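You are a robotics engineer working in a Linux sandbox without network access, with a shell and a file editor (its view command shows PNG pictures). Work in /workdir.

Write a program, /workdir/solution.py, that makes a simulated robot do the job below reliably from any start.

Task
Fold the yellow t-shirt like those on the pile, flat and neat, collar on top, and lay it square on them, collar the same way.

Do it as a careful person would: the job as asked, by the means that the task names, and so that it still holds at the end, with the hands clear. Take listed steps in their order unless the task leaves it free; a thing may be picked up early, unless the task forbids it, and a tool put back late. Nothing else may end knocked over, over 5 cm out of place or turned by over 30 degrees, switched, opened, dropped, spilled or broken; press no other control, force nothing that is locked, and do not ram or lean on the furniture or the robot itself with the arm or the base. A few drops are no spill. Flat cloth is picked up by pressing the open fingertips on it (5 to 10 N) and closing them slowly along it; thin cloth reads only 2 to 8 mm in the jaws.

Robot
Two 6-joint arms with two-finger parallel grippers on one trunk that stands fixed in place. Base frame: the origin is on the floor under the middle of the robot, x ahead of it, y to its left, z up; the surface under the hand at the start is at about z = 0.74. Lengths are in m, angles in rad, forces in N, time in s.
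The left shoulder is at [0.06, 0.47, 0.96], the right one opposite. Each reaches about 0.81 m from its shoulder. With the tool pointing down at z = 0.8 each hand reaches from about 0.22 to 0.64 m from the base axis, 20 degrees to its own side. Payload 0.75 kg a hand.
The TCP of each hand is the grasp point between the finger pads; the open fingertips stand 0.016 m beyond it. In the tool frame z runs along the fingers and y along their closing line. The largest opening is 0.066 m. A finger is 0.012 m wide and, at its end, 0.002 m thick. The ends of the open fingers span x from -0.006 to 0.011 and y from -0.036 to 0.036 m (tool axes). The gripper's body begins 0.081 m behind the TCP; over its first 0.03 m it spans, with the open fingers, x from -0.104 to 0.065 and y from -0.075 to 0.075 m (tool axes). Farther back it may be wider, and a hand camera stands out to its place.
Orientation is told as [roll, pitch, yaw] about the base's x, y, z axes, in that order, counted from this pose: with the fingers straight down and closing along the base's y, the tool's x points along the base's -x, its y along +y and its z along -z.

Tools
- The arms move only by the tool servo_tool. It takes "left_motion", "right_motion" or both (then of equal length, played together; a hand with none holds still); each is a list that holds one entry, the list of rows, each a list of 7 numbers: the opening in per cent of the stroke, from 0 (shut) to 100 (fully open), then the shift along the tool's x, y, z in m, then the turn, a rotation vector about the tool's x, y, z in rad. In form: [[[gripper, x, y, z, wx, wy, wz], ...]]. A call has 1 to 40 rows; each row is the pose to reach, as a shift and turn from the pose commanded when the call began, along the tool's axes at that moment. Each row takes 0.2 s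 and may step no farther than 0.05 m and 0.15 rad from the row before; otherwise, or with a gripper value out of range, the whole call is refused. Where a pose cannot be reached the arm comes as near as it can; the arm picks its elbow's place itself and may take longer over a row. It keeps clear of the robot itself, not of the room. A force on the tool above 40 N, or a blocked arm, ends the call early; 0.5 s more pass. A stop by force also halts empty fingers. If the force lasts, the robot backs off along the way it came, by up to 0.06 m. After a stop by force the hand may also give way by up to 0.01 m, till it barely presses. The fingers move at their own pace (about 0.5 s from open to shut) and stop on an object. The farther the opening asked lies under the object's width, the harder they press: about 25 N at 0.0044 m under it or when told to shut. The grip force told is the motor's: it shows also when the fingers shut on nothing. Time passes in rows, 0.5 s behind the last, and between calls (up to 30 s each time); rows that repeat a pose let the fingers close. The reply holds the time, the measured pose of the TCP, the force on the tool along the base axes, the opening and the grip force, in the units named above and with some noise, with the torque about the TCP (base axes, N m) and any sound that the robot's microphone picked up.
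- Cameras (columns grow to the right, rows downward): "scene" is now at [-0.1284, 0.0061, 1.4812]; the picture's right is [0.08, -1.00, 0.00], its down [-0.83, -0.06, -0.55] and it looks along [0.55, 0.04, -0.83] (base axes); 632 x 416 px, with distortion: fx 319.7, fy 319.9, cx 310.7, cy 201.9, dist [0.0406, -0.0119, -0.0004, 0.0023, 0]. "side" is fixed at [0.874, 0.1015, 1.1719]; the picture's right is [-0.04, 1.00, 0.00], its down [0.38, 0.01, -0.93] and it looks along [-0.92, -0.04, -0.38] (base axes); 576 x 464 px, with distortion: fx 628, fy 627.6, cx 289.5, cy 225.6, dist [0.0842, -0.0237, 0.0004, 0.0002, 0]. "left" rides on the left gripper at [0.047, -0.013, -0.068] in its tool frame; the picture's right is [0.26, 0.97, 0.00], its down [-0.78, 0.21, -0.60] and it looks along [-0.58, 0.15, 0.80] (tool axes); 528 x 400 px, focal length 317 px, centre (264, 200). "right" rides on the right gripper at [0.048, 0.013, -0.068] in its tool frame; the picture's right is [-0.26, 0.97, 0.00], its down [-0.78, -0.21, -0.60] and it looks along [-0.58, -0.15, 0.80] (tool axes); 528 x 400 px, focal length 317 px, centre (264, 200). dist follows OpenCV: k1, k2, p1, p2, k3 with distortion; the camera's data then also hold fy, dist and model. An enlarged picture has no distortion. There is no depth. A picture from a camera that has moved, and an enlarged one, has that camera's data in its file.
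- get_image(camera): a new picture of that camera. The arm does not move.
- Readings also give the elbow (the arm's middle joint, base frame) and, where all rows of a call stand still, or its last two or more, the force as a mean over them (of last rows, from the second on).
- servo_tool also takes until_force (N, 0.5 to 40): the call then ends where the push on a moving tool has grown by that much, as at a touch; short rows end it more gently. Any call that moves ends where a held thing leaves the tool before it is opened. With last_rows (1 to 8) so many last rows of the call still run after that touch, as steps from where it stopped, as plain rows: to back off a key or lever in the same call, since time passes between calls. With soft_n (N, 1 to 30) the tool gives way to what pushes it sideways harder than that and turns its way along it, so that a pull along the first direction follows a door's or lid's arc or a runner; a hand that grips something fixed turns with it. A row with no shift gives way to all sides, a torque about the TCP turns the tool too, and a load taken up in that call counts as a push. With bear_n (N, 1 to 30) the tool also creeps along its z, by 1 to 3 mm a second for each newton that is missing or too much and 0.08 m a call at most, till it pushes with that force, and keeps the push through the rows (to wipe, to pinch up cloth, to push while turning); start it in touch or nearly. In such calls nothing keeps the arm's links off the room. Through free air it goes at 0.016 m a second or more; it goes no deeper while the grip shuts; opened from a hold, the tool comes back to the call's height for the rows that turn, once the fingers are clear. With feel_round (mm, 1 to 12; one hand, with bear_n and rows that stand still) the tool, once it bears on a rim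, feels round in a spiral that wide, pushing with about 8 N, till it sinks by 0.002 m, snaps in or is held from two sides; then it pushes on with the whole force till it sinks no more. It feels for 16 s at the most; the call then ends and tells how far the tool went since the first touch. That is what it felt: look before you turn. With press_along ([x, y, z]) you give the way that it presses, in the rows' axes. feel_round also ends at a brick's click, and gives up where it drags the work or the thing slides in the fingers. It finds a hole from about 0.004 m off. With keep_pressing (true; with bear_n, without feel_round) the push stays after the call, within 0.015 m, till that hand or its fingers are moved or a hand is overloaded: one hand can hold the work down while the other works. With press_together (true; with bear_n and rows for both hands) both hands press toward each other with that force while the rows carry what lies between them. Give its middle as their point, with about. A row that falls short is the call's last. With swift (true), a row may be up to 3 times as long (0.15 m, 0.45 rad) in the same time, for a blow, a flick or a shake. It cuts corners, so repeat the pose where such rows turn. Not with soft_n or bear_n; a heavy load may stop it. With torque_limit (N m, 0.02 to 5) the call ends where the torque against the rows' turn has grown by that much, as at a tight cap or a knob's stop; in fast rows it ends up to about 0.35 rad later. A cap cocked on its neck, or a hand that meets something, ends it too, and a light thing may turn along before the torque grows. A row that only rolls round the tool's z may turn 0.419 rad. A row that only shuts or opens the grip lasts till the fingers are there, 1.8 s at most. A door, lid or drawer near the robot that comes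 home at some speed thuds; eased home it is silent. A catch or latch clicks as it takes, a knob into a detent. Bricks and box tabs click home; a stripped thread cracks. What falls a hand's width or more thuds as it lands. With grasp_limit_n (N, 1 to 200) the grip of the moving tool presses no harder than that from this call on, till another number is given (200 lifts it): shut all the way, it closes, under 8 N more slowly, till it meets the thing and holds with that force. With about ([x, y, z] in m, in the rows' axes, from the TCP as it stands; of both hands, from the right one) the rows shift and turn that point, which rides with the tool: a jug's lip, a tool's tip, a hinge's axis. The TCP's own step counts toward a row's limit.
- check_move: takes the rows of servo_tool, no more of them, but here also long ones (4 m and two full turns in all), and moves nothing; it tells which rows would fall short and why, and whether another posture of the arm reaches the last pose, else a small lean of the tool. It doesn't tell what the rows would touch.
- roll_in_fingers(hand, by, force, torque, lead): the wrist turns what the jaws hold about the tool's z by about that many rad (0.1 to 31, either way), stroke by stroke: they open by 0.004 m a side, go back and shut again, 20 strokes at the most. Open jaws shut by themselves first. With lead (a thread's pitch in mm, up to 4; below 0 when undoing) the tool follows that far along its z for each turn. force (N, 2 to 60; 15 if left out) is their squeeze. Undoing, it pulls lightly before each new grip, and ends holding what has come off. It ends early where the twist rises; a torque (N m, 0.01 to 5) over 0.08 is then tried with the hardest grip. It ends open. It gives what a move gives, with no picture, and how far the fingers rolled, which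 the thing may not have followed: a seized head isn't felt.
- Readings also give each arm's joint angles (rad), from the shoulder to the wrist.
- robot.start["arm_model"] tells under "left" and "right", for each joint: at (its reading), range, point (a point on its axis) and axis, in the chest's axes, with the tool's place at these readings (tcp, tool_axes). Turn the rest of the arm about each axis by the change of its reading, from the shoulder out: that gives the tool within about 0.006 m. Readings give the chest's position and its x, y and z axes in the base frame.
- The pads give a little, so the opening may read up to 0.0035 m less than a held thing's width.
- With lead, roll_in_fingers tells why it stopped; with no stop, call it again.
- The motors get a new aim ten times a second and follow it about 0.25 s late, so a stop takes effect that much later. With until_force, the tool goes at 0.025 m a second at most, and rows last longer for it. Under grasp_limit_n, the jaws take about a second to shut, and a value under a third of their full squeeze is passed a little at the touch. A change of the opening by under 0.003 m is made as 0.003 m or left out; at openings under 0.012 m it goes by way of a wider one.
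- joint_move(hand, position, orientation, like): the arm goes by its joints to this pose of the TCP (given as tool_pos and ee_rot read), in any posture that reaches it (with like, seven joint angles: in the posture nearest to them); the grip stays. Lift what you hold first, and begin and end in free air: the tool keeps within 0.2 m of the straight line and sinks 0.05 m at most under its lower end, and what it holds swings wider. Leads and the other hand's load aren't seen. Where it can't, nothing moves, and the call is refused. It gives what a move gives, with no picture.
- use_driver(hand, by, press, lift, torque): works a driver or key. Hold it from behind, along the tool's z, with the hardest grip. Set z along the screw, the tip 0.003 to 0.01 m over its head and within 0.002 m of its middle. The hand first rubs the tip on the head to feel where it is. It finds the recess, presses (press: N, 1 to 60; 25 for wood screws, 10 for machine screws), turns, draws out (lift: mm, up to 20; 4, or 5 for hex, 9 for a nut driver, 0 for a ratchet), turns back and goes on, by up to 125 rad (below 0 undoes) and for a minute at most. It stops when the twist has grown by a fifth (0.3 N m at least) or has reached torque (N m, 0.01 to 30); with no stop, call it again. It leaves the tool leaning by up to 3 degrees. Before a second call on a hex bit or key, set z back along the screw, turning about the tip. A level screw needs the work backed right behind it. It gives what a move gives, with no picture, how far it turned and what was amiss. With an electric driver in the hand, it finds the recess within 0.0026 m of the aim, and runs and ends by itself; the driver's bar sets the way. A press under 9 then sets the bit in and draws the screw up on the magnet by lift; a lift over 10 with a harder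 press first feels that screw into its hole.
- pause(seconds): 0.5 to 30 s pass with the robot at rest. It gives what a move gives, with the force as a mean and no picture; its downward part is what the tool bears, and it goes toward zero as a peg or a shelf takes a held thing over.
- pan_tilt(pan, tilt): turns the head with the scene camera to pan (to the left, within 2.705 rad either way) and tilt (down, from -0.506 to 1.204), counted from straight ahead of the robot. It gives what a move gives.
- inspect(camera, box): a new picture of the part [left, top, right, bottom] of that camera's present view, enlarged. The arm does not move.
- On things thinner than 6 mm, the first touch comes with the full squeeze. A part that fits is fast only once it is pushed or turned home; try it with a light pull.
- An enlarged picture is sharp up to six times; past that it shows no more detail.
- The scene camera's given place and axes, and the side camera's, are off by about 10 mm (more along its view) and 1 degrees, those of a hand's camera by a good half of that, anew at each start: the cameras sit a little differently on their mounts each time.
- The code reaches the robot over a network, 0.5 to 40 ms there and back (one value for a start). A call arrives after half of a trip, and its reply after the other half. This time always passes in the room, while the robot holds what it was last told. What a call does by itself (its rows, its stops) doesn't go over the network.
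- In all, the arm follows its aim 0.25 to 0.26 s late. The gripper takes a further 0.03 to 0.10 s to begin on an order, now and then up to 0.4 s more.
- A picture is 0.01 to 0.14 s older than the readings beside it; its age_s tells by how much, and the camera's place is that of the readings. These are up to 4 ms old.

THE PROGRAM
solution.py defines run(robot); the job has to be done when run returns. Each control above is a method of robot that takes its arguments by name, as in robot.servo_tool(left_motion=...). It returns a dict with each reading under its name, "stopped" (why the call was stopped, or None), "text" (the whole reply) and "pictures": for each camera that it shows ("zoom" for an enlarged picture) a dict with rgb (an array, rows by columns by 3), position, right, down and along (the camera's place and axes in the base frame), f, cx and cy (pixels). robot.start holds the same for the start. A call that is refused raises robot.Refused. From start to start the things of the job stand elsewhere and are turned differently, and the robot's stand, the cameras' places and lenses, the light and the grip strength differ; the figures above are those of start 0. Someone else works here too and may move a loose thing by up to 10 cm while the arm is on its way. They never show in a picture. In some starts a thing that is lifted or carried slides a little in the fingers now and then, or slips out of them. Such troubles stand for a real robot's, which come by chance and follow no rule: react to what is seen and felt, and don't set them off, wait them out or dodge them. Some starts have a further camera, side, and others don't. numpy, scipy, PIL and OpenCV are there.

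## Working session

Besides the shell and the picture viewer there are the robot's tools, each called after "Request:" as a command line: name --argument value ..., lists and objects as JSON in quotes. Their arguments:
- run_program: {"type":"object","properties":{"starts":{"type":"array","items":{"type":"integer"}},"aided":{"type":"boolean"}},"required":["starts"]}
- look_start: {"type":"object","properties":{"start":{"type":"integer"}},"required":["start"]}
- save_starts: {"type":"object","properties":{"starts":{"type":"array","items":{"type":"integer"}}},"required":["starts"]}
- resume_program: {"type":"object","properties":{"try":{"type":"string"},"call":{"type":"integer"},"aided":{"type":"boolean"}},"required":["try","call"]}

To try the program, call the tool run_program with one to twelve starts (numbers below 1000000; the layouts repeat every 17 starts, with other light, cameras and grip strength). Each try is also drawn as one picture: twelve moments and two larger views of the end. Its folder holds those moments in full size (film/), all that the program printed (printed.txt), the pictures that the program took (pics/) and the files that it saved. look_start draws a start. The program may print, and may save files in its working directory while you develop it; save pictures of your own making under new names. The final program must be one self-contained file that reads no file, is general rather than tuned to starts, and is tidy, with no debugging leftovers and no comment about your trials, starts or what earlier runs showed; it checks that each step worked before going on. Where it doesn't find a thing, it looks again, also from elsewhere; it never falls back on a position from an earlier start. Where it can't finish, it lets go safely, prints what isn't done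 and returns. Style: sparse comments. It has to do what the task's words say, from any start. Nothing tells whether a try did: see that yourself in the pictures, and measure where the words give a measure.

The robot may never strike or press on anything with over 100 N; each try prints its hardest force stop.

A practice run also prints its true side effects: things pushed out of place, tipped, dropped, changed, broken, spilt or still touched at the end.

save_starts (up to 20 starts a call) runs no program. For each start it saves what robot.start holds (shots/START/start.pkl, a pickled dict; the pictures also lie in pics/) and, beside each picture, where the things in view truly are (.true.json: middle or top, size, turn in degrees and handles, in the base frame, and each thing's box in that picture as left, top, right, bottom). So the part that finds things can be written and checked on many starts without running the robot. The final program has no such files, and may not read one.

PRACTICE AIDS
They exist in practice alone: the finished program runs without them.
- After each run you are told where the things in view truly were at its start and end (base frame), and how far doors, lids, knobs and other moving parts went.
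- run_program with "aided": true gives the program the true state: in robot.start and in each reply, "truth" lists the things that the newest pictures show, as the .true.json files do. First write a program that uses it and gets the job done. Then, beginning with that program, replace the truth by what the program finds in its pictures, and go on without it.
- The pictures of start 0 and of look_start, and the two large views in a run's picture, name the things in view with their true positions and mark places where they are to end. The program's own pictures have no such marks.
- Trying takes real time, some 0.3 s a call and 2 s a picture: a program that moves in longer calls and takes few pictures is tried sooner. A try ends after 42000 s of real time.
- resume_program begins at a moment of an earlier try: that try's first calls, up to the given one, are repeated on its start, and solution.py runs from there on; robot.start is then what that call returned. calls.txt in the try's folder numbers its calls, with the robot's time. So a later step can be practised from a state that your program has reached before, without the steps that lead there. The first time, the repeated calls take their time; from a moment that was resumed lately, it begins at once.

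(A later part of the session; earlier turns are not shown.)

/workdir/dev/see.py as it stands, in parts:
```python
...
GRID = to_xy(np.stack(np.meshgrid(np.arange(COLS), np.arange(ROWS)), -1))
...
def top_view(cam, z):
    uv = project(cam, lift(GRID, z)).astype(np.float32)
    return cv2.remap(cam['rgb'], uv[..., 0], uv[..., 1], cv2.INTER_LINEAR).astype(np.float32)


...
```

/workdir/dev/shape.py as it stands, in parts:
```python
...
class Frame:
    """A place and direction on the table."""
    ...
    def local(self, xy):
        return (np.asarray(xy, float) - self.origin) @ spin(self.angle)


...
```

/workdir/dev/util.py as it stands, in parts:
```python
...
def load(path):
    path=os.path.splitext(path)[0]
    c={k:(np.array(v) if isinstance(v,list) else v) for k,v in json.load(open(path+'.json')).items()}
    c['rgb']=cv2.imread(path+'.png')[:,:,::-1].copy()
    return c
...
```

View /workdir/dev/s.png

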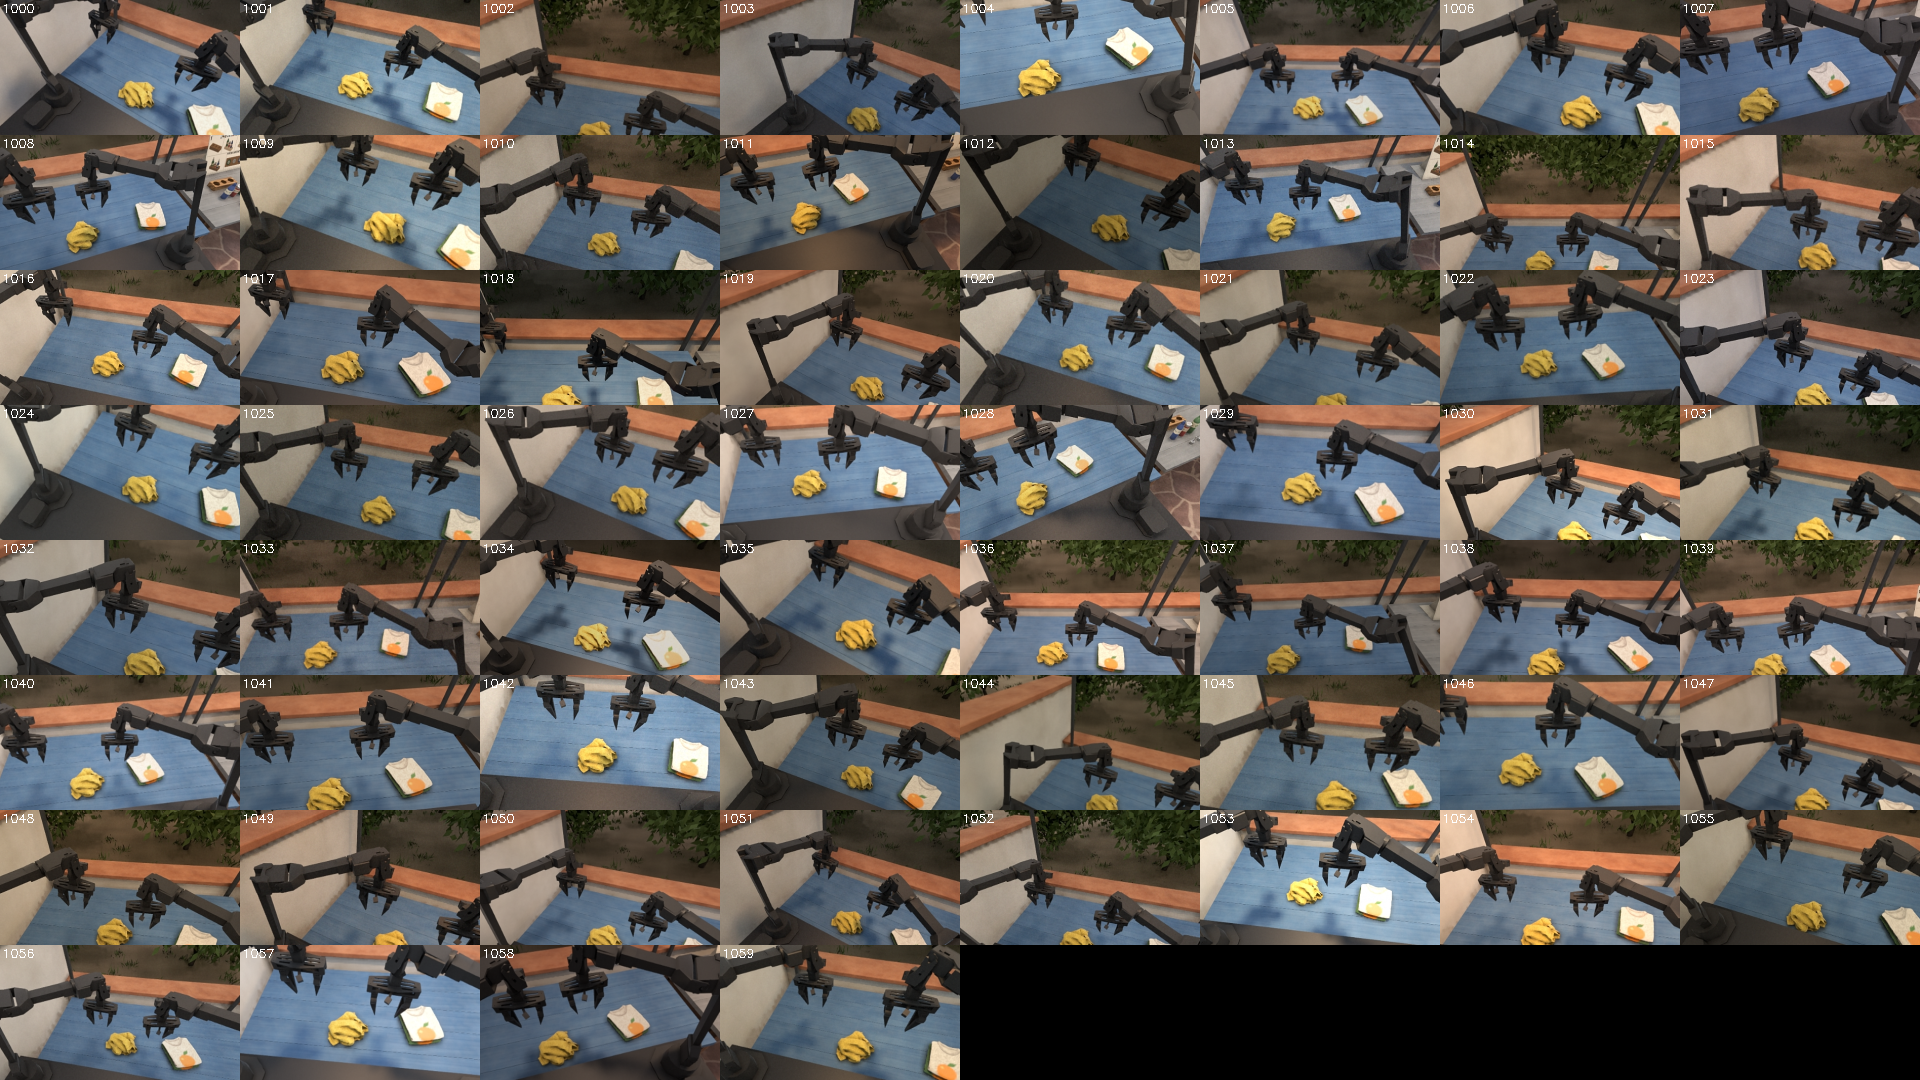

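```bash
cd /workdir/dev; cat > cs.py <<'EOF'
from util import *
log=lambda *a: None
exec(open('see.py').read()); exec(open('shape.py').read())
rows=[]
for k in range(1000,1060):
    cam=load(f'../shots/{k}/pics/000_scene.png'); T=json.load(open(f'../shots/{k}/pics/000_scene.true.json'))['things']
    im=top_view(cam,0.775); y=[t for t in T if 'yellow' in t['name']]; w=[t for t in T if 'white' in t['name']]
    if not y or not w: continue
    ym=np.linalg.norm(GRID-y[0]['centre'][:2],axis=2)<0.045; Y=im[ym]; Y=Y[Y.sum(1)>np.percentile(Y.sum(1),60)]
    f=Frame(w[0]['centre'][:2],np.radians(w[0]['yaw']+90)); L=f.local(GRID)
    W=im[(abs(L[...,0]-0.03)<0.03)&(abs(L[...,1])<0.07)]; P=im[np.hypot(L[...,0]+0.07,L[...,1])<0.018]
    G=im[(abs(GRID[...,0]-0.45)<0.1)&(abs(GRID[...,1]+0.15)<0.04)]
    rows.append((k,*[np.median(v,0).astype(int) for v in (Y,W,P,G)]))
hue=lambda c:(c[1]-c[2])/max(c[0]-c[2],1)
chroma=lambda c:3*((c[0]+c[1])/2-c[2])/max(c.sum(),1)
rows.sort(key=lambda r:r[1].sum())
for k,Y,W,P,G in rows[:6]+rows[-14:]: print(k,'Y',Y,'%.2f %.2f'%(hue(Y),chroma(Y)),'W',W,'%.2f'%chroma(W),'P',P,'%.2f %.2f'%(hue(P),chroma(P)),'T',G,'%.2f'%chroma(G))
print('white chroma',sorted(round(chroma(r[2]),2) for r in rows)[-6:],'yellow hue',sorted(round(hue(r[1]),2) for r in rows)[:6],'print hue',sorted(round(hue(r[3]),2) for r in rows)[-6:])
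EOF
python3 cs.py;  python3 -c "
import pickle
s=pickle.load(open('/workdir/shots/1000/start.pkl','rb'))
print(s['arm_model']['right']['range'])"
```

```text
1012 Y [146 117  47] 0.71 0.82 W [154 140 118] 0.21 P [172 104  45] 0.46 0.87 T [62 78 90] -0.26
1003 Y [166 139  65] 0.73 0.71 W [176 167 158] 0.08 P [201 124  64] 0.44 0.76 T [ 74  96 124] -0.40
1037 Y [185 150  66] 0.71 0.76 W [192 177 158] 0.15 P [216 133  64] 0.45 0.80 T [ 82 102 125] -0.32
1044 Y [188 154  64] 0.73 0.79 W [208 194 167] 0.18 P [227 145  70] 0.48 0.79 T [ 84 106 123] -0.27
1043 Y [193 155  64] 0.71 0.80 W [197 178 152] 0.20 P [219 135  63] 0.46 0.82 T [ 83 101 116] -0.24
1058 Y [196 156  67] 0.69 0.78 W [209 189 167] 0.17 P [219 141  76] 0.45 0.72 T [ 90 106 126] -0.26
1005 Y [224 201 109] 0.80 0.58 W [224 223 212] 0.05 P [224 182 124] 0.58 0.45 T [100 122 148] -0.30
1018 Y [241 203  95] 0.74 0.71 W [233 212 180] 0.20 P [243 178 104] 0.53 0.61 T [121 140 153] -0.16
1029 Y [243 204  97] 0.73 0.70 W [242 227 212] 0.10 P [252 168  94] 0.47 0.68 T [108 134 165] -0.32
1000 Y [239 208 103] 0.77 0.66 W [242 236 220] 0.08 P [243 186 116] 0.55 0.54 T [120 146 173] -0.27
1016 Y [253 206  93] 0.71 0.74 W [252 234 205] 0.16 P [254 181  94] 0.54 0.70 T [116 140 165] -0.26
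1036 Y [255 208  92] 0.71 0.75 W [254 243 211] 0.16 P [254 181  88] 0.56 0.74 T [120 138 161] -0.23
1004 Y [253 216  95] 0.77 0.74 W [255 255 240] 0.06 P [255 204 116] 0.63 0.59 T [128 158 186] -0.27
1031 Y [254 215  98] 0.75 0.72 W [253 233 197] 0.20 P [254 182 101] 0.53 0.65 T [123 145 158] -0.17
1009 Y [254 220 103] 0.77 0.70 W [253 244 211] 0.16 P [252 203 128] 0.60 0.51 T [134 159 174] -0.18
1040 Y [250 217 112] 0.76 0.63 W [242 231 216] 0.09 P [249 232 208] 0.59 0.14 T [117 143 172] -0.29
1057 Y [253 221 112] 0.77 0.64 W [255 255 246] 0.04 P [255 208 140] 0.59 0.46 T [128 155 186] -0.28
1001 Y [255 231 118] 0.82 0.62 W [254 254 233] 0.09 P [254 209 135] 0.62 0.48 T [133 162 184] -0.23
1053 Y [255 244 116] 0.92 0.65 W [255 255 255] 0.00 P [255 233 154] 0.78 0.42 T [156 184 206] -0.20
1030 Y [255 247 126] 0.94 0.60 W [255 255 241] 0.06 P [254 232 153] 0.78 0.42 T [153 174 192] -0.16
white chroma [np.float64(0.21), np.float64(0.21), np.float64(0.21), np.float64(0.23), np.float64(0.24), np.float64(0.27)] yellow hue [np.float64(0.64), np.float64(0.66), np.float64(0.66), np.float64(0.67), np.float64(0.67), np.float64(0.67)] print hue [np.float64(0.62), np.float64(0.62), np.float64(0.63), np.float64(0.78), np.float64(0.78), np.float64(0.79)]
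[[-3.05433, 3.05433], [-1.81514, 1.22173], [0.0, 0.0], [0.03491, 3.10669], [-3.05433, 3.05433], [-1.8326, 2.19911], [-3.05433, 3.05433]]
```

```bash
cd /workdir/dev; wc -l core.py e1.py see.py shape.py act.py push.py job.py; cat core.py
```

```text
  207 core.py
   54 e1.py
  233 see.py
  140 shape.py
  210 act.py
   84 push.py
  474 job.py
 1402 total
import cv2
import numpy as np
from scipy.optimize import least_squares
from scipy.spatial import cKDTree
from scipy.spatial.transform import Rotation as Rot

HANDS = ('left', 'right')
SIDE = {'left': 1.0, 'right': -1.0}
DOWN = np.diag([-1.0, 1.0, -1.0])
TABLE = 0.74
PILE_TOP = TABLE + 0.042


class Setback(Exception):
    """A step has not worked."""


def A(*v):
    return np.array(v, float)


def unit(v):
    v = np.asarray(v, float)
    return v / (np.linalg.norm(v) + 1e-12)


def heading(v):
    return np.arctan2(v[1], v[0])


def way(angle):
    return A(np.cos(angle), np.sin(angle))


def wrap(angle):
    return (angle + np.pi) % (2 * np.pi) - np.pi


def turn(v):
    return Rot.from_rotvec(v).as_matrix()


def tool(yaw=0.0, lean=(0.0, 0.0)):
    """Fingers down, turned by yaw, then their tips leaned toward the level vector lean (rad)."""
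    return turn([lean[1], -lean[0], 0]) @ turn([0, 0, yaw]) @ DOWN


def edge_tool(h, yaw, tilt, roll=0.0):
    """Fingers tilted from the hand's own side across the heading yaw, one above the other unless rolled."""
    return tool(yaw + roll, tilt * way(yaw - SIDE[h] * np.pi / 2))


def project(cam, pts):
    q = np.asarray(pts, float) - cam['position']
    z = q @ cam['along']
    x, y = q @ cam['right'] / z, q @ cam['down'] / z
    if cam.get('dist') is not None:
        k1, k2, p1, p2, k3 = cam['dist']
        r = np.minimum(x * x + y * y, 2.5)
        g = 1 + r * (k1 + r * (k2 + r * k3))
        x, y = x * g + 2 * p1 * x * y + p2 * (r + 2 * x * x), y * g + p1 * (r + 2 * y * y) + 2 * p2 * x * y
    return np.stack([cam['f'] * x + cam['cx'], cam.get('fy', cam['f']) * y + cam['cy']], -1)


def rays(cam, px):
    px = np.asarray(px, float)
    K = np.array([[cam['f'], 0, cam['cx']], [0, cam.get('fy', cam['f']), cam['cy']], [0, 0, 1]])
    d = cam.get('dist')
    n = cv2.undistortPoints(px.reshape(-1, 1, 2), K, None if d is None else np.asarray(d, float)).reshape(px.shape)
    return n[..., :1] * cam['right'] + n[..., 1:] * cam['down'] + cam['along']


def on_plane(cam, px, z):
    d = rays(cam, px)
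    return cam['position'] + d * ((z - cam['position'][2]) / d[..., 2:])


def slack(h, p, R):
    """How far (m) the wrist stays inside the arm's reach at this tool pose."""
    w = p - 0.2 * R[:, 2] - A(0.06, 0.47 * SIDE[h], 0.96)
    droop = max(0.0, 0.16 - np.arctan2(w[2], np.hypot(w[0], w[1])))
    return min(0.588, 0.6 * np.cos(droop)) - np.linalg.norm(w)


def outward(h, p):
    return unit(p[:2] - A(0.06, 0.47 * SIDE[h]))


def in_reach(h, p, R):
    """R, leaned away from the shoulder by as little as brings p into reach."""
    if slack(h, p, R) >= 0:
        return R
    out = unit(p - A(0.06, 0.47 * SIDE[h], 0.96))
    axis = unit(np.cross(R[:, 2], out))
    lo, hi = 0.0, np.arccos(np.clip(R[:, 2] @ out, -1, 1))
    for _ in range(12):
        mid = (lo + hi) / 2
        lo, hi = (lo, mid) if slack(h, p, turn(axis * mid) @ R) >= 0 else (mid, hi)
    return turn(axis * hi) @ R


BODY = np.array([[0.075, 0.03, -0.055], [0.075, -0.03, -0.055], [-0.104, 0.03, -0.081], [-0.104, -0.03, -0.081],
                 [0.02, 0.075, -0.081], [0.02, -0.075, -0.081], [-0.04, 0.075, -0.081], [-0.04, -0.075, -0.081],
                 [0, 0.04, 0.016], [0, -0.04, 0.016]])


def platform_gap(p, R):
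    q = p + BODY @ R.T
    return np.maximum(q[:, 0] - 0.185, q[:, 2] - 0.845).min()


def pinch_pose(h, xy, yaw, z=TABLE):
    """TCP pose with both fingertips level on xy, turned as nearly to yaw as the reach allows."""
    home = heading(outward(h, xy))
    yaw = home + (yaw - home + np.pi / 2) % np.pi - np.pi / 2
    best = None
    for dy in sorted(np.arange(-2.4, 2.41, 0.08), key=abs):
        y = yaw + dy
        if abs(y - home) > 1.9 or (best and best[0] < abs(dy)):
            continue
        for lean in sorted(np.arange(-0.45, 0.76, 0.05), key=abs):
            R = tool(y, lean * way(y))
            p = A(xy[0], xy[1], z + 0.008 * abs(np.sin(lean))) - 0.016 * R[:, 2]
            s = min(slack(h, p, R), slack(h, p + A(0, 0, 0.05), R), platform_gap(p, R))
            cost = abs(dy) + abs(lean) * 0.8 + 100 * max(0, -s)
            if best is None or cost < best[0]:
                best = (cost, p, R)
            if s >= 0:
                break
    return best[1:]


def pinch_yaw(h, xy, yaw):
    R = pinch_pose(h, xy, yaw)[1]
    return heading([R[1, 1], -R[0, 1]])


class Arms:
    def __init__(self, robot):
        self.robot = robot
        self.r = robot.start
        self.cmd = {h: self.pose(h) for h in HANDS}
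        self.grip = {h: 100.0 for h in HANDS}

    def pose(self, h):
        return np.array(self.r[h + '_tool_pos']), Rot.from_euler('xyz', self.r[h + '_ee_rot']).as_matrix() @ DOWN

    def pos(self, h):
        return np.array(self.r[h + '_tool_pos'])

    def astray(self, h):
        p, R = self.pose(h)
        return np.linalg.norm(p - self.cmd[h][0]) > 0.015 or Rot.from_matrix(R.T @ self.cmd[h][1]).magnitude() > 0.08

    def play(self, paths, **kw):
        """paths: hand -> equally long lists of (position, rotation, opening)."""
        while all(paths.values()):
            rows = {h: np.array([[g, *self.cmd[h][1].T @ (p - self.cmd[h][0]), *Rot.from_matrix(self.cmd[h][1].T @ R).as_rotvec()]
                                 for p, R, g in path[:40]]) for h, path in paths.items()}
            n = min(np.r_[np.linalg.norm(r[:, 4:], axis=1) > 2.6, True].argmax() for r in rows.values())
            began = self.r['t']
            self.r = self.robot.servo_tool(**{h + '_motion': [r[:n].tolist()] for h, r in rows.items()}, **kw)
            for h, path in paths.items():
                self.cmd[h], self.grip[h] = path[n - 1][:2], path[n - 1][2]
            paths = {h: path[n:] for h, path in paths.items()}
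            if self.r['t'] - began < 0.2 * n + 0.4 and not self.r['stopped']: log('SHORT', n, self.r['t'] - began, self.r['text'], [k for k in self.r])  #D
            if self.r['stopped'] or self.r['t'] - began < 0.2 * n + 0.4:
                for h in paths:
                    self.cmd[h] = self.pose(h)
                return False
        return True

    def go(self, legs, step=0.047, **kw):
        """legs: list of {hand: (position, rotation, opening)}; None keeps a value. A leg may hold 'step' or 'rows'."""
        if isinstance(legs, dict):
            legs = [legs]
        hands = [h for h in HANDS if any(h in leg for leg in legs)]
        now = {h: (*self.cmd[h], self.grip[h]) for h in hands}
        paths = {h: [] for h in hands}
        spin = 0.42 if kw.get('swift') else 0.14
        for leg in legs:
            to = {h: tuple(n if v is None else v for v, n in zip((*leg.get(h, ()), None, None, None), now[h])) for h in hands}
            w = {h: Rot.from_matrix(now[h][1].T @ to[h][1]).as_rotvec() for h in hands}

            def at(h, t):
                p = now[h][0] + t * (to[h][0] - now[h][0])
                return p, in_reach(h, p, now[h][1] @ turn(t * w[h])), now[h][2] + t * (to[h][2] - now[h][2])

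            ts = np.linspace(0, 1, 25)
            cost = np.full(24, leg.get('rows', 1) / 24.0)
            for h in hands:
                fine = [at(h, t) for t in ts]
                fine[0] = now[h]
                ang = Rot.from_matrix([u[1].T @ v[1] for u, v in zip(fine, fine[1:])]).magnitude()
                cost = np.maximum(cost, np.maximum(ang / leg.get('spin', spin), np.linalg.norm(to[h][0] - now[h][0]) / 24 / leg.get('step', step)))
            total = np.r_[0, np.cumsum(cost)]
            n = int(np.ceil(total[-1] - 1e-6))
            for h in hands:
                for t in np.interp(np.arange(1, n + 1) / n * total[-1], total, ts):
                    p, R, g = at(h, t)
                    last = paths[h][-1][1] if paths[h] else self.cmd[h][1]
                    v = Rot.from_matrix(last.T @ R).as_rotvec()
                    if np.linalg.norm(v) > spin * 1.05:
                        R = last @ turn(unit(v) * spin * 1.05)
                    paths[h].append((p, R, g))
            now = {h: paths[h][-1] for h in hands}
        return self.play(paths, **kw)
```

```bash
cd /workdir/dev; cat see.py; cat e1.py
```

```text
RES, X_TOP, Y_LEFT, ROWS, COLS = 0.002, 0.95, 0.75, 400, 760


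def to_xy(px):
    px = np.asarray(px, float)
    return np.stack([X_TOP - px[..., 1] * RES, Y_LEFT - px[..., 0] * RES], -1)


def to_px(xy):
    xy = np.asarray(xy, float)
    return np.stack([(Y_LEFT - xy[..., 1]) / RES, (X_TOP - xy[..., 0]) / RES], -1)


def lift(xy, z):
    xy = np.asarray(xy, float)
    return np.concatenate([xy[..., :2], np.full(xy.shape[:-1] + (1,), float(z))], -1)


GRID = to_xy(np.stack(np.meshgrid(np.arange(COLS), np.arange(ROWS)), -1))


def disc(r):
    return cv2.getStructuringElement(cv2.MORPH_ELLIPSE, (2 * r + 1, 2 * r + 1))


def opened(mask, r):
    return cv2.morphologyEx(mask.astype(np.uint8), cv2.MORPH_OPEN, disc(r)) > 0


def near_to(mask, r):
    return cv2.dilate(mask.astype(np.uint8), disc(r)) > 0


def top_view(cam, z):
    uv = project(cam, lift(GRID, z)).astype(np.float32)
    return cv2.remap(cam['rgb'], uv[..., 0], uv[..., 1], cv2.INTER_LINEAR).astype(np.float32)


def colours(im):
    """Masks of what is warm-coloured, yellow and green in a picture, and its ratio of green to red."""
    r, g, b = np.moveaxis(cv2.GaussianBlur(im, (0, 0), 0.8) + 1, -1, 0)
    chroma = 3 * ((r + g) / 2 - b) / (r + g + b)
    lit = r + g + b > 70
    warm = lit & (chroma > 0.33)
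    return warm, warm & (chroma > 0.5) & (g > 0.68 * r) & (g < 0.98 * r), warm & (g > 1.03 * r), g / r


def biggest(mask, weight=None):
    n, lab = cv2.connectedComponents(mask.astype(np.uint8))
    score = np.bincount(lab.ravel(), (mask if weight is None else weight & mask).ravel(), n)
    return (lab == score.argmax()) & mask


def filled(mask, most=1500):
    n, lab, stats, _ = cv2.connectedComponentsWithStats((~mask).astype(np.uint8), connectivity=4)
    return mask | (stats[:, 4] < most)[lab]


def hull(mask):
    return cv2.fillConvexPoly(np.zeros(mask.shape, np.uint8), cv2.convexHull(cv2.findNonZero(mask.astype(np.uint8))), 1) > 0


def outline(mask):
    return to_xy(max(cv2.findContours(mask.astype(np.uint8), cv2.RETR_EXTERNAL, cv2.CHAIN_APPROX_NONE)[0], key=len)[:, 0])


def sample(img, xy):
    q = np.round(to_px(xy)).astype(int)
    return img[np.clip(q[..., 1], 0, ROWS - 1), np.clip(q[..., 0], 0, COLS - 1)]


def fingertip(cam, p, R):
    """Pixel of the shut fingers' tip, seen against a lighter ground."""
    v = cv2.GaussianBlur(cam['rgb'].astype(np.float32), (0, 0), 1.0).max(2)
    dark = cv2.morphologyEx((v < 0.62 * np.percentile(v, 60)).astype(np.uint8), cv2.MORPH_OPEN, disc(2))
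    lab = cv2.connectedComponents(dark)[1]
    u, w = project(cam, p - 0.09 * R[:, 2]).astype(int)
    near = lab[max(w - 30, 0):max(w + 30, 1), max(u - 60, 0):max(u + 60, 1)]
    if not near.any():
        return None
    q = np.argwhere(lab == np.bincount(near[near > 0]).argmax())[:, ::-1].astype(float)
    s = q @ unit(project(cam, p) - project(cam, p - 0.05 * R[:, 2]))
    return q[s > s.max() - 2].mean(0)


def reaches(h, xy):
    return (np.linalg.norm(xy - A(0.06, 0.47 * SIDE[h]), axis=-1) < 0.675) & (xy[..., 0] > 0.215)


class View:
    """The table seen from above, with the yellow shirt picked out."""

    def __init__(self, im, table):
        self.im = im  #D
        warm, self.yellow, green, hue = colours(im)
        near = cv2.morphologyEx((self.yellow & table).astype(np.uint8), cv2.MORPH_OPEN, disc(2))
        near = cv2.morphologyEx(near, cv2.MORPH_CLOSE, disc(30)) | cv2.dilate(near, disc(3))
        cloth = warm & table & ((near > 0) | ~green)
        self.mask = filled(biggest(cv2.morphologyEx(cloth.astype(np.uint8), cv2.MORPH_OPEN, disc(1)) > 0, self.yellow))
        self.area = self.mask.sum() * RES ** 2
        self.found = self.area > 0.004
        if self.found:
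            self.print = opened(self.mask & (hue < np.median(hue[self.mask]) - 0.12), 3)
            self.points = GRID[self.mask]
            self.centre = self.points.mean(0)
            self.edge = outline(self.mask)
            slope = sample(np.dstack(np.gradient(cv2.GaussianBlur(self.mask.astype(np.float32), (0, 0), 3))), self.edge)
            self.normal = slope / (np.linalg.norm(slope, axis=1, keepdims=True) + 1e-9)
            self.depth = cv2.distanceTransform(self.mask.astype(np.uint8), cv2.DIST_L2, 5) * RES

    def hold(self, h, xy, inset=0.014, yaw=None, half=0.0):
        """The nearest point that the hand reaches, inset inside the outline, with cloth under both fingertips."""
        side = half * way((yaw or 0.0) + np.pi / 2)
        room = np.minimum(sample(self.depth, self.points + side), sample(self.depth, self.points - side))
        lack = np.maximum(inset - self.depth[self.mask], 0) + np.maximum(0.004 - room, 0)
        return self.points[np.argmin(np.linalg.norm(self.points - xy, axis=1) + 30 * lack + 9 * ~reaches(h, self.points))]

    def outward(self, xy):
        near = np.linalg.norm(self.points - xy, axis=1)
        return unit(xy - self.points[near < near.min() + 0.05].mean(0))

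    def farthest(self, xy):
        return self.edge[np.linalg.norm(self.edge - xy, axis=1).argmax()]

    def nearest(self, xy):
        return self.edge[np.linalg.norm(self.edge - xy, axis=1).argmin()]

    def tips(self):
        """Corners of the outline as (sharpness, point, outward direction), sharpest first."""
        cover = cv2.filter2D(self.mask.astype(np.float32), -1, disc(20) / np.float32(disc(20).sum()))
        sharp = 0.5 - sample(cover, self.edge)
        out = []
        for i in np.argsort(-sharp):
            p = self.edge[i]
            if sharp[i] < 0.07:
                break
            if all(np.linalg.norm(p - q[1]) > 0.035 for q in out):
                out.append((sharp[i], p, unit(p - self.points[np.linalg.norm(self.points - p, axis=1) < 0.04].mean(0))))
        return out


class Eyes:
    def __init__(self, robot):
        self.robot = robot
        self.fix = np.zeros(10)
        self.table = np.ones((ROWS, COLS), bool)
        self.left_edge = Y_LEFT
        self.face(0.0)

    def face(self, pan):
        self.robot.pan_tilt(pan=pan, tilt=0.87)
        self.wide = self.robot.get_image(camera='scene')['pictures']['scene']

    def seek(self, find, name):
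        """What find() sees, from straight ahead or else with the head turned to either side."""
        thing = find()
        for pan in (-0.45, 0.45, 0.0):
            if thing.found:
                break
            self.face(pan)
            thing = find()
            if thing.found and pan:
                self.face(0.0)
        if not thing.found:
            raise Setback('the %s is not in sight' % name)
        return thing

    def fixed(self, cam, fix=None):
        fix = self.fix if fix is None else fix
        return {**cam, 'position': cam['position'] + fix[:3], **{k: turn(fix[3:6]) @ cam[k] for k in ('right', 'down', 'along')}}

    def offset(self, h):
        return self.fix[6:8] if h == 'left' else self.fix[8:10]

    def whole(self):
        self.wide = self.robot.get_image(camera='scene')['pictures']['scene']
        return self.fixed(self.wide)

    def zoom(self, pts, margin=12):
        """Enlarged picture that takes in these points of space."""
        uv = project(self.fixed(self.wide), pts)
        h, w = self.wide['rgb'].shape[:2]
        lo, hi = np.maximum(uv.min(0) - margin, 0), np.minimum(uv.max(0) + margin, (w, h))
        return self.robot.inspect(camera='scene', box=[int(v) for v in (*lo, *hi)])['pictures']['zoom']

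    def find_table(self):
        im = top_view(self.whole(), TABLE)
        ground = np.median(im[(GRID[..., 0] > 0.3) & (GRID[..., 0] < 0.8) & (abs(GRID[..., 1]) < 0.5)], 0)
        like = np.linalg.norm(im / (im.sum(2, keepdims=True) + 1) - ground / ground.sum(), axis=2) < 0.045
        like = biggest(cv2.morphologyEx((like & (im.sum(2) > 0.5 * ground.sum())).astype(np.uint8), cv2.MORPH_OPEN, disc(5)) > 0)
        self.table = near_to(hull(like), 3)
        band = like & (GRID[..., 0] > 0.3) & (GRID[..., 0] < 0.7)
        self.left_edge = float(np.median([GRID[r, band[r], 1].max() for r in np.nonzero(band.any(1))[0]]))

    def calibrate(self, seen):
        """Fits the camera's mounting error and each hand's offset to sightings (hand, picture, tip, pixel)."""
        def misfit(x):
            d = [(on_plane(self.fixed(cam, x), px, tip[2]) - tip)[:2] - (x[6:8] if h == 'left' else x[8:10]) for h, cam, tip, px in seen]
            return np.r_[np.ravel(d) / 0.002, x[:3] / 0.012, x[3:6] / 0.02, x[6:] / 0.003]
        self.fix = least_squares(misfit, np.zeros(10), loss='soft_l1', x_scale=0.01).x
        return np.linalg.norm(misfit(self.fix)[:-10].reshape(-1, 2), axis=1) * 0.002

    def shirt(self, z):
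        view = View(top_view(self.whole(), z), self.table)
        if view.found:
            view = View(top_view(self.fixed(self.zoom(lift(view.edge, z), 16)), z), self.table)
        return view

    def over_table(self, z):
        """Where things of this height are seen against the table."""
        eye = self.fixed(self.wide)['position']
        behind = eye[:2] + (GRID - eye[:2]) * (eye[2] - TABLE) / (eye[2] - z)
        return sample(~near_to(~self.table, 8), behind) & (GRID[..., 0] > 0.205) & (GRID[..., 0] < 0.85)

    def pile(self, glance=False):
        """The pile in a new, enlarged picture, or at a glance in the last one."""
        z = PILE_TOP - 0.007
        table = self.over_table(z)
        pile = Pile(top_view(self.fixed(self.wide) if glance else self.whole(), z), table)
        if pile.found and not glance:
            closer = Pile(top_view(self.fixed(self.zoom(lift(pile.frame(BOX * pile.size), z), 16)), z), table)
            pile = closer if closer.found else pile
        return pile

    def has_moved(self, frame):
        """Whether the pile has left this frame since the last picture."""
        before = top_view(self.fixed(self.wide), PILE_TOP)[..., 0]
        now = top_view(self.whole(), PILE_TOP)[..., 0]
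        gap = gap_to(frame, GRID)
        light = 0.7 * np.median(before[gap < 0])
        return opened((now > light) & ~near_to(before > light, 3) & (gap < 0.1), 2).sum() > 150


import time, json
CENTRES={0: [0.356, 0.144], 1: [0.31, 0.058], 2: [0.432, 0.026], 3: [0.407, 0.064], 4: [0.335, 0.037], 5: [0.369, -0.013], 6: [0.37, 0.004], 7: [0.435, 0.064], 8: [0.367, -0.008], 9: [0.437, 0.112], 10: [0.408, 0.106], 11: [0.479, 0.067], 12: [0.42, 0.076], 13: [0.43, 0.149], 14: [0.363, 0.149], 15: [0.389, 0.153], 16: [0.478, 0.121]}
def layout(robot):
    c=shirt(robot.start)['centre']
    return min(CENTRES,key=lambda s:np.hypot(CENTRES[s][0]-c[0],CENTRES[s][1]-c[1]))
def shirt(r):
    return next((t for t in r.get('truth',[]) if 'own_corners' in t),None)
def st(a,tag='',hands=HANDS):
    r=a.r; print('%s t=%.1f real=%.0f'%(tag,r['t'],time.time()-T0),r['stopped'] or '',[l for l in r['text'].split('\n') if l.split(':')[0] not in r or 'sound' in l] or '')
    for h in hands: print('    ',h[0],r[h+'_tool_pos'],'err',((a.pos(h)-a.cmd[h][0])*1000).round().astype(int),'rerr %.2f'%Rot.from_matrix(a.pose(h)[1].T@a.cmd[h][1]).magnitude(),'F',r[h+'_force'],'w',r[h+'_width'],r[h+'_finger_force'])
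def tr(r):
    t=shirt(r)
    if t: print('     truth',t['own_corners'],'neck',t['neck'],'open',t['lies_open'],'top',t['top_z'],[(q['centre'][:2],q['yaw']) for q in r['truth'] if 'folded' in q['name']])
    return t
def snap(robot,*cams):
    for c in cams: r=robot.get_image(camera=c) if isinstance(c,str) else robot.inspect(camera='scene',box=c)
    return tr(r)
T0=time.time()
import pickle,sys,builtins
LOG=open('log.txt','w',buffering=1)
def log(*a): builtins.print(*a,file=LOG)
_st,_tr=st,tr
def _redir(f):
    def g(*a,**k):
        so=sys.stdout; sys.stdout=LOG
        try: return f(*a,**k)
        finally: sys.stdout=so
    return g
st,tr=_redir(_st),_redir(_tr)
N=[0]
def shot(job,tag):
    N[0]+=1; r=job.robot.inspect(camera='scene',box=[150,40,560,330]); tr(r)
    cv2.imwrite('v%02d_%s.jpg'%(N[0],tag),r['pictures']['zoom']['rgb'][:,:,::-1])
    if 'side' in job.robot.start.get('pictures',{}):
        cv2.imwrite('w%02d_%s.jpg'%(N[0],tag),job.robot.get_image(camera='side')['pictures']['side']['rgb'][:,:,::-1])
    log('v%02d_%s'%(N[0],tag))
def keep(job,view,tag,marks=()):
    N[0]+=1; name='v%02d_%s'%(N[0],tag)
    R=job.robot.check_move(left_motion=[[[50,0,0,0,0,0,0]]]); T=tr(R)
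    cv2.imwrite(name+'_raw.png',view.im[:,:,::-1].astype(np.uint8))
    json.dump({'truth':T,'all':R.get('truth'),'marks':[list(map(float,m)) for m in marks],'fix':job.eyes.fix.tolist()},open(name+'.json','w'))
    log(name,'area %.4f'%view.area)
    return T
def hand_shot(job,h,tag):
    N[0]+=1
    cv2.imwrite('h%02d_%s_%s.jpg'%(N[0],tag,h),job.robot.get_image(camera=h)['pictures'][h]['rgb'][:,:,::-1])

def close(job, tag, hands=HANDS):
    N[0] += 1
    mid = np.mean([job.arms.pos(h) for h in hands], 0)
    cam = job.eyes.zoom([mid + A(0.12, 0.2, 0.03), mid + A(-0.16, -0.18, -0.06)], 4)
    cv2.imwrite('z%02d_%s.jpg' % (N[0], tag), cam['rgb'][:, :, ::-1])
```

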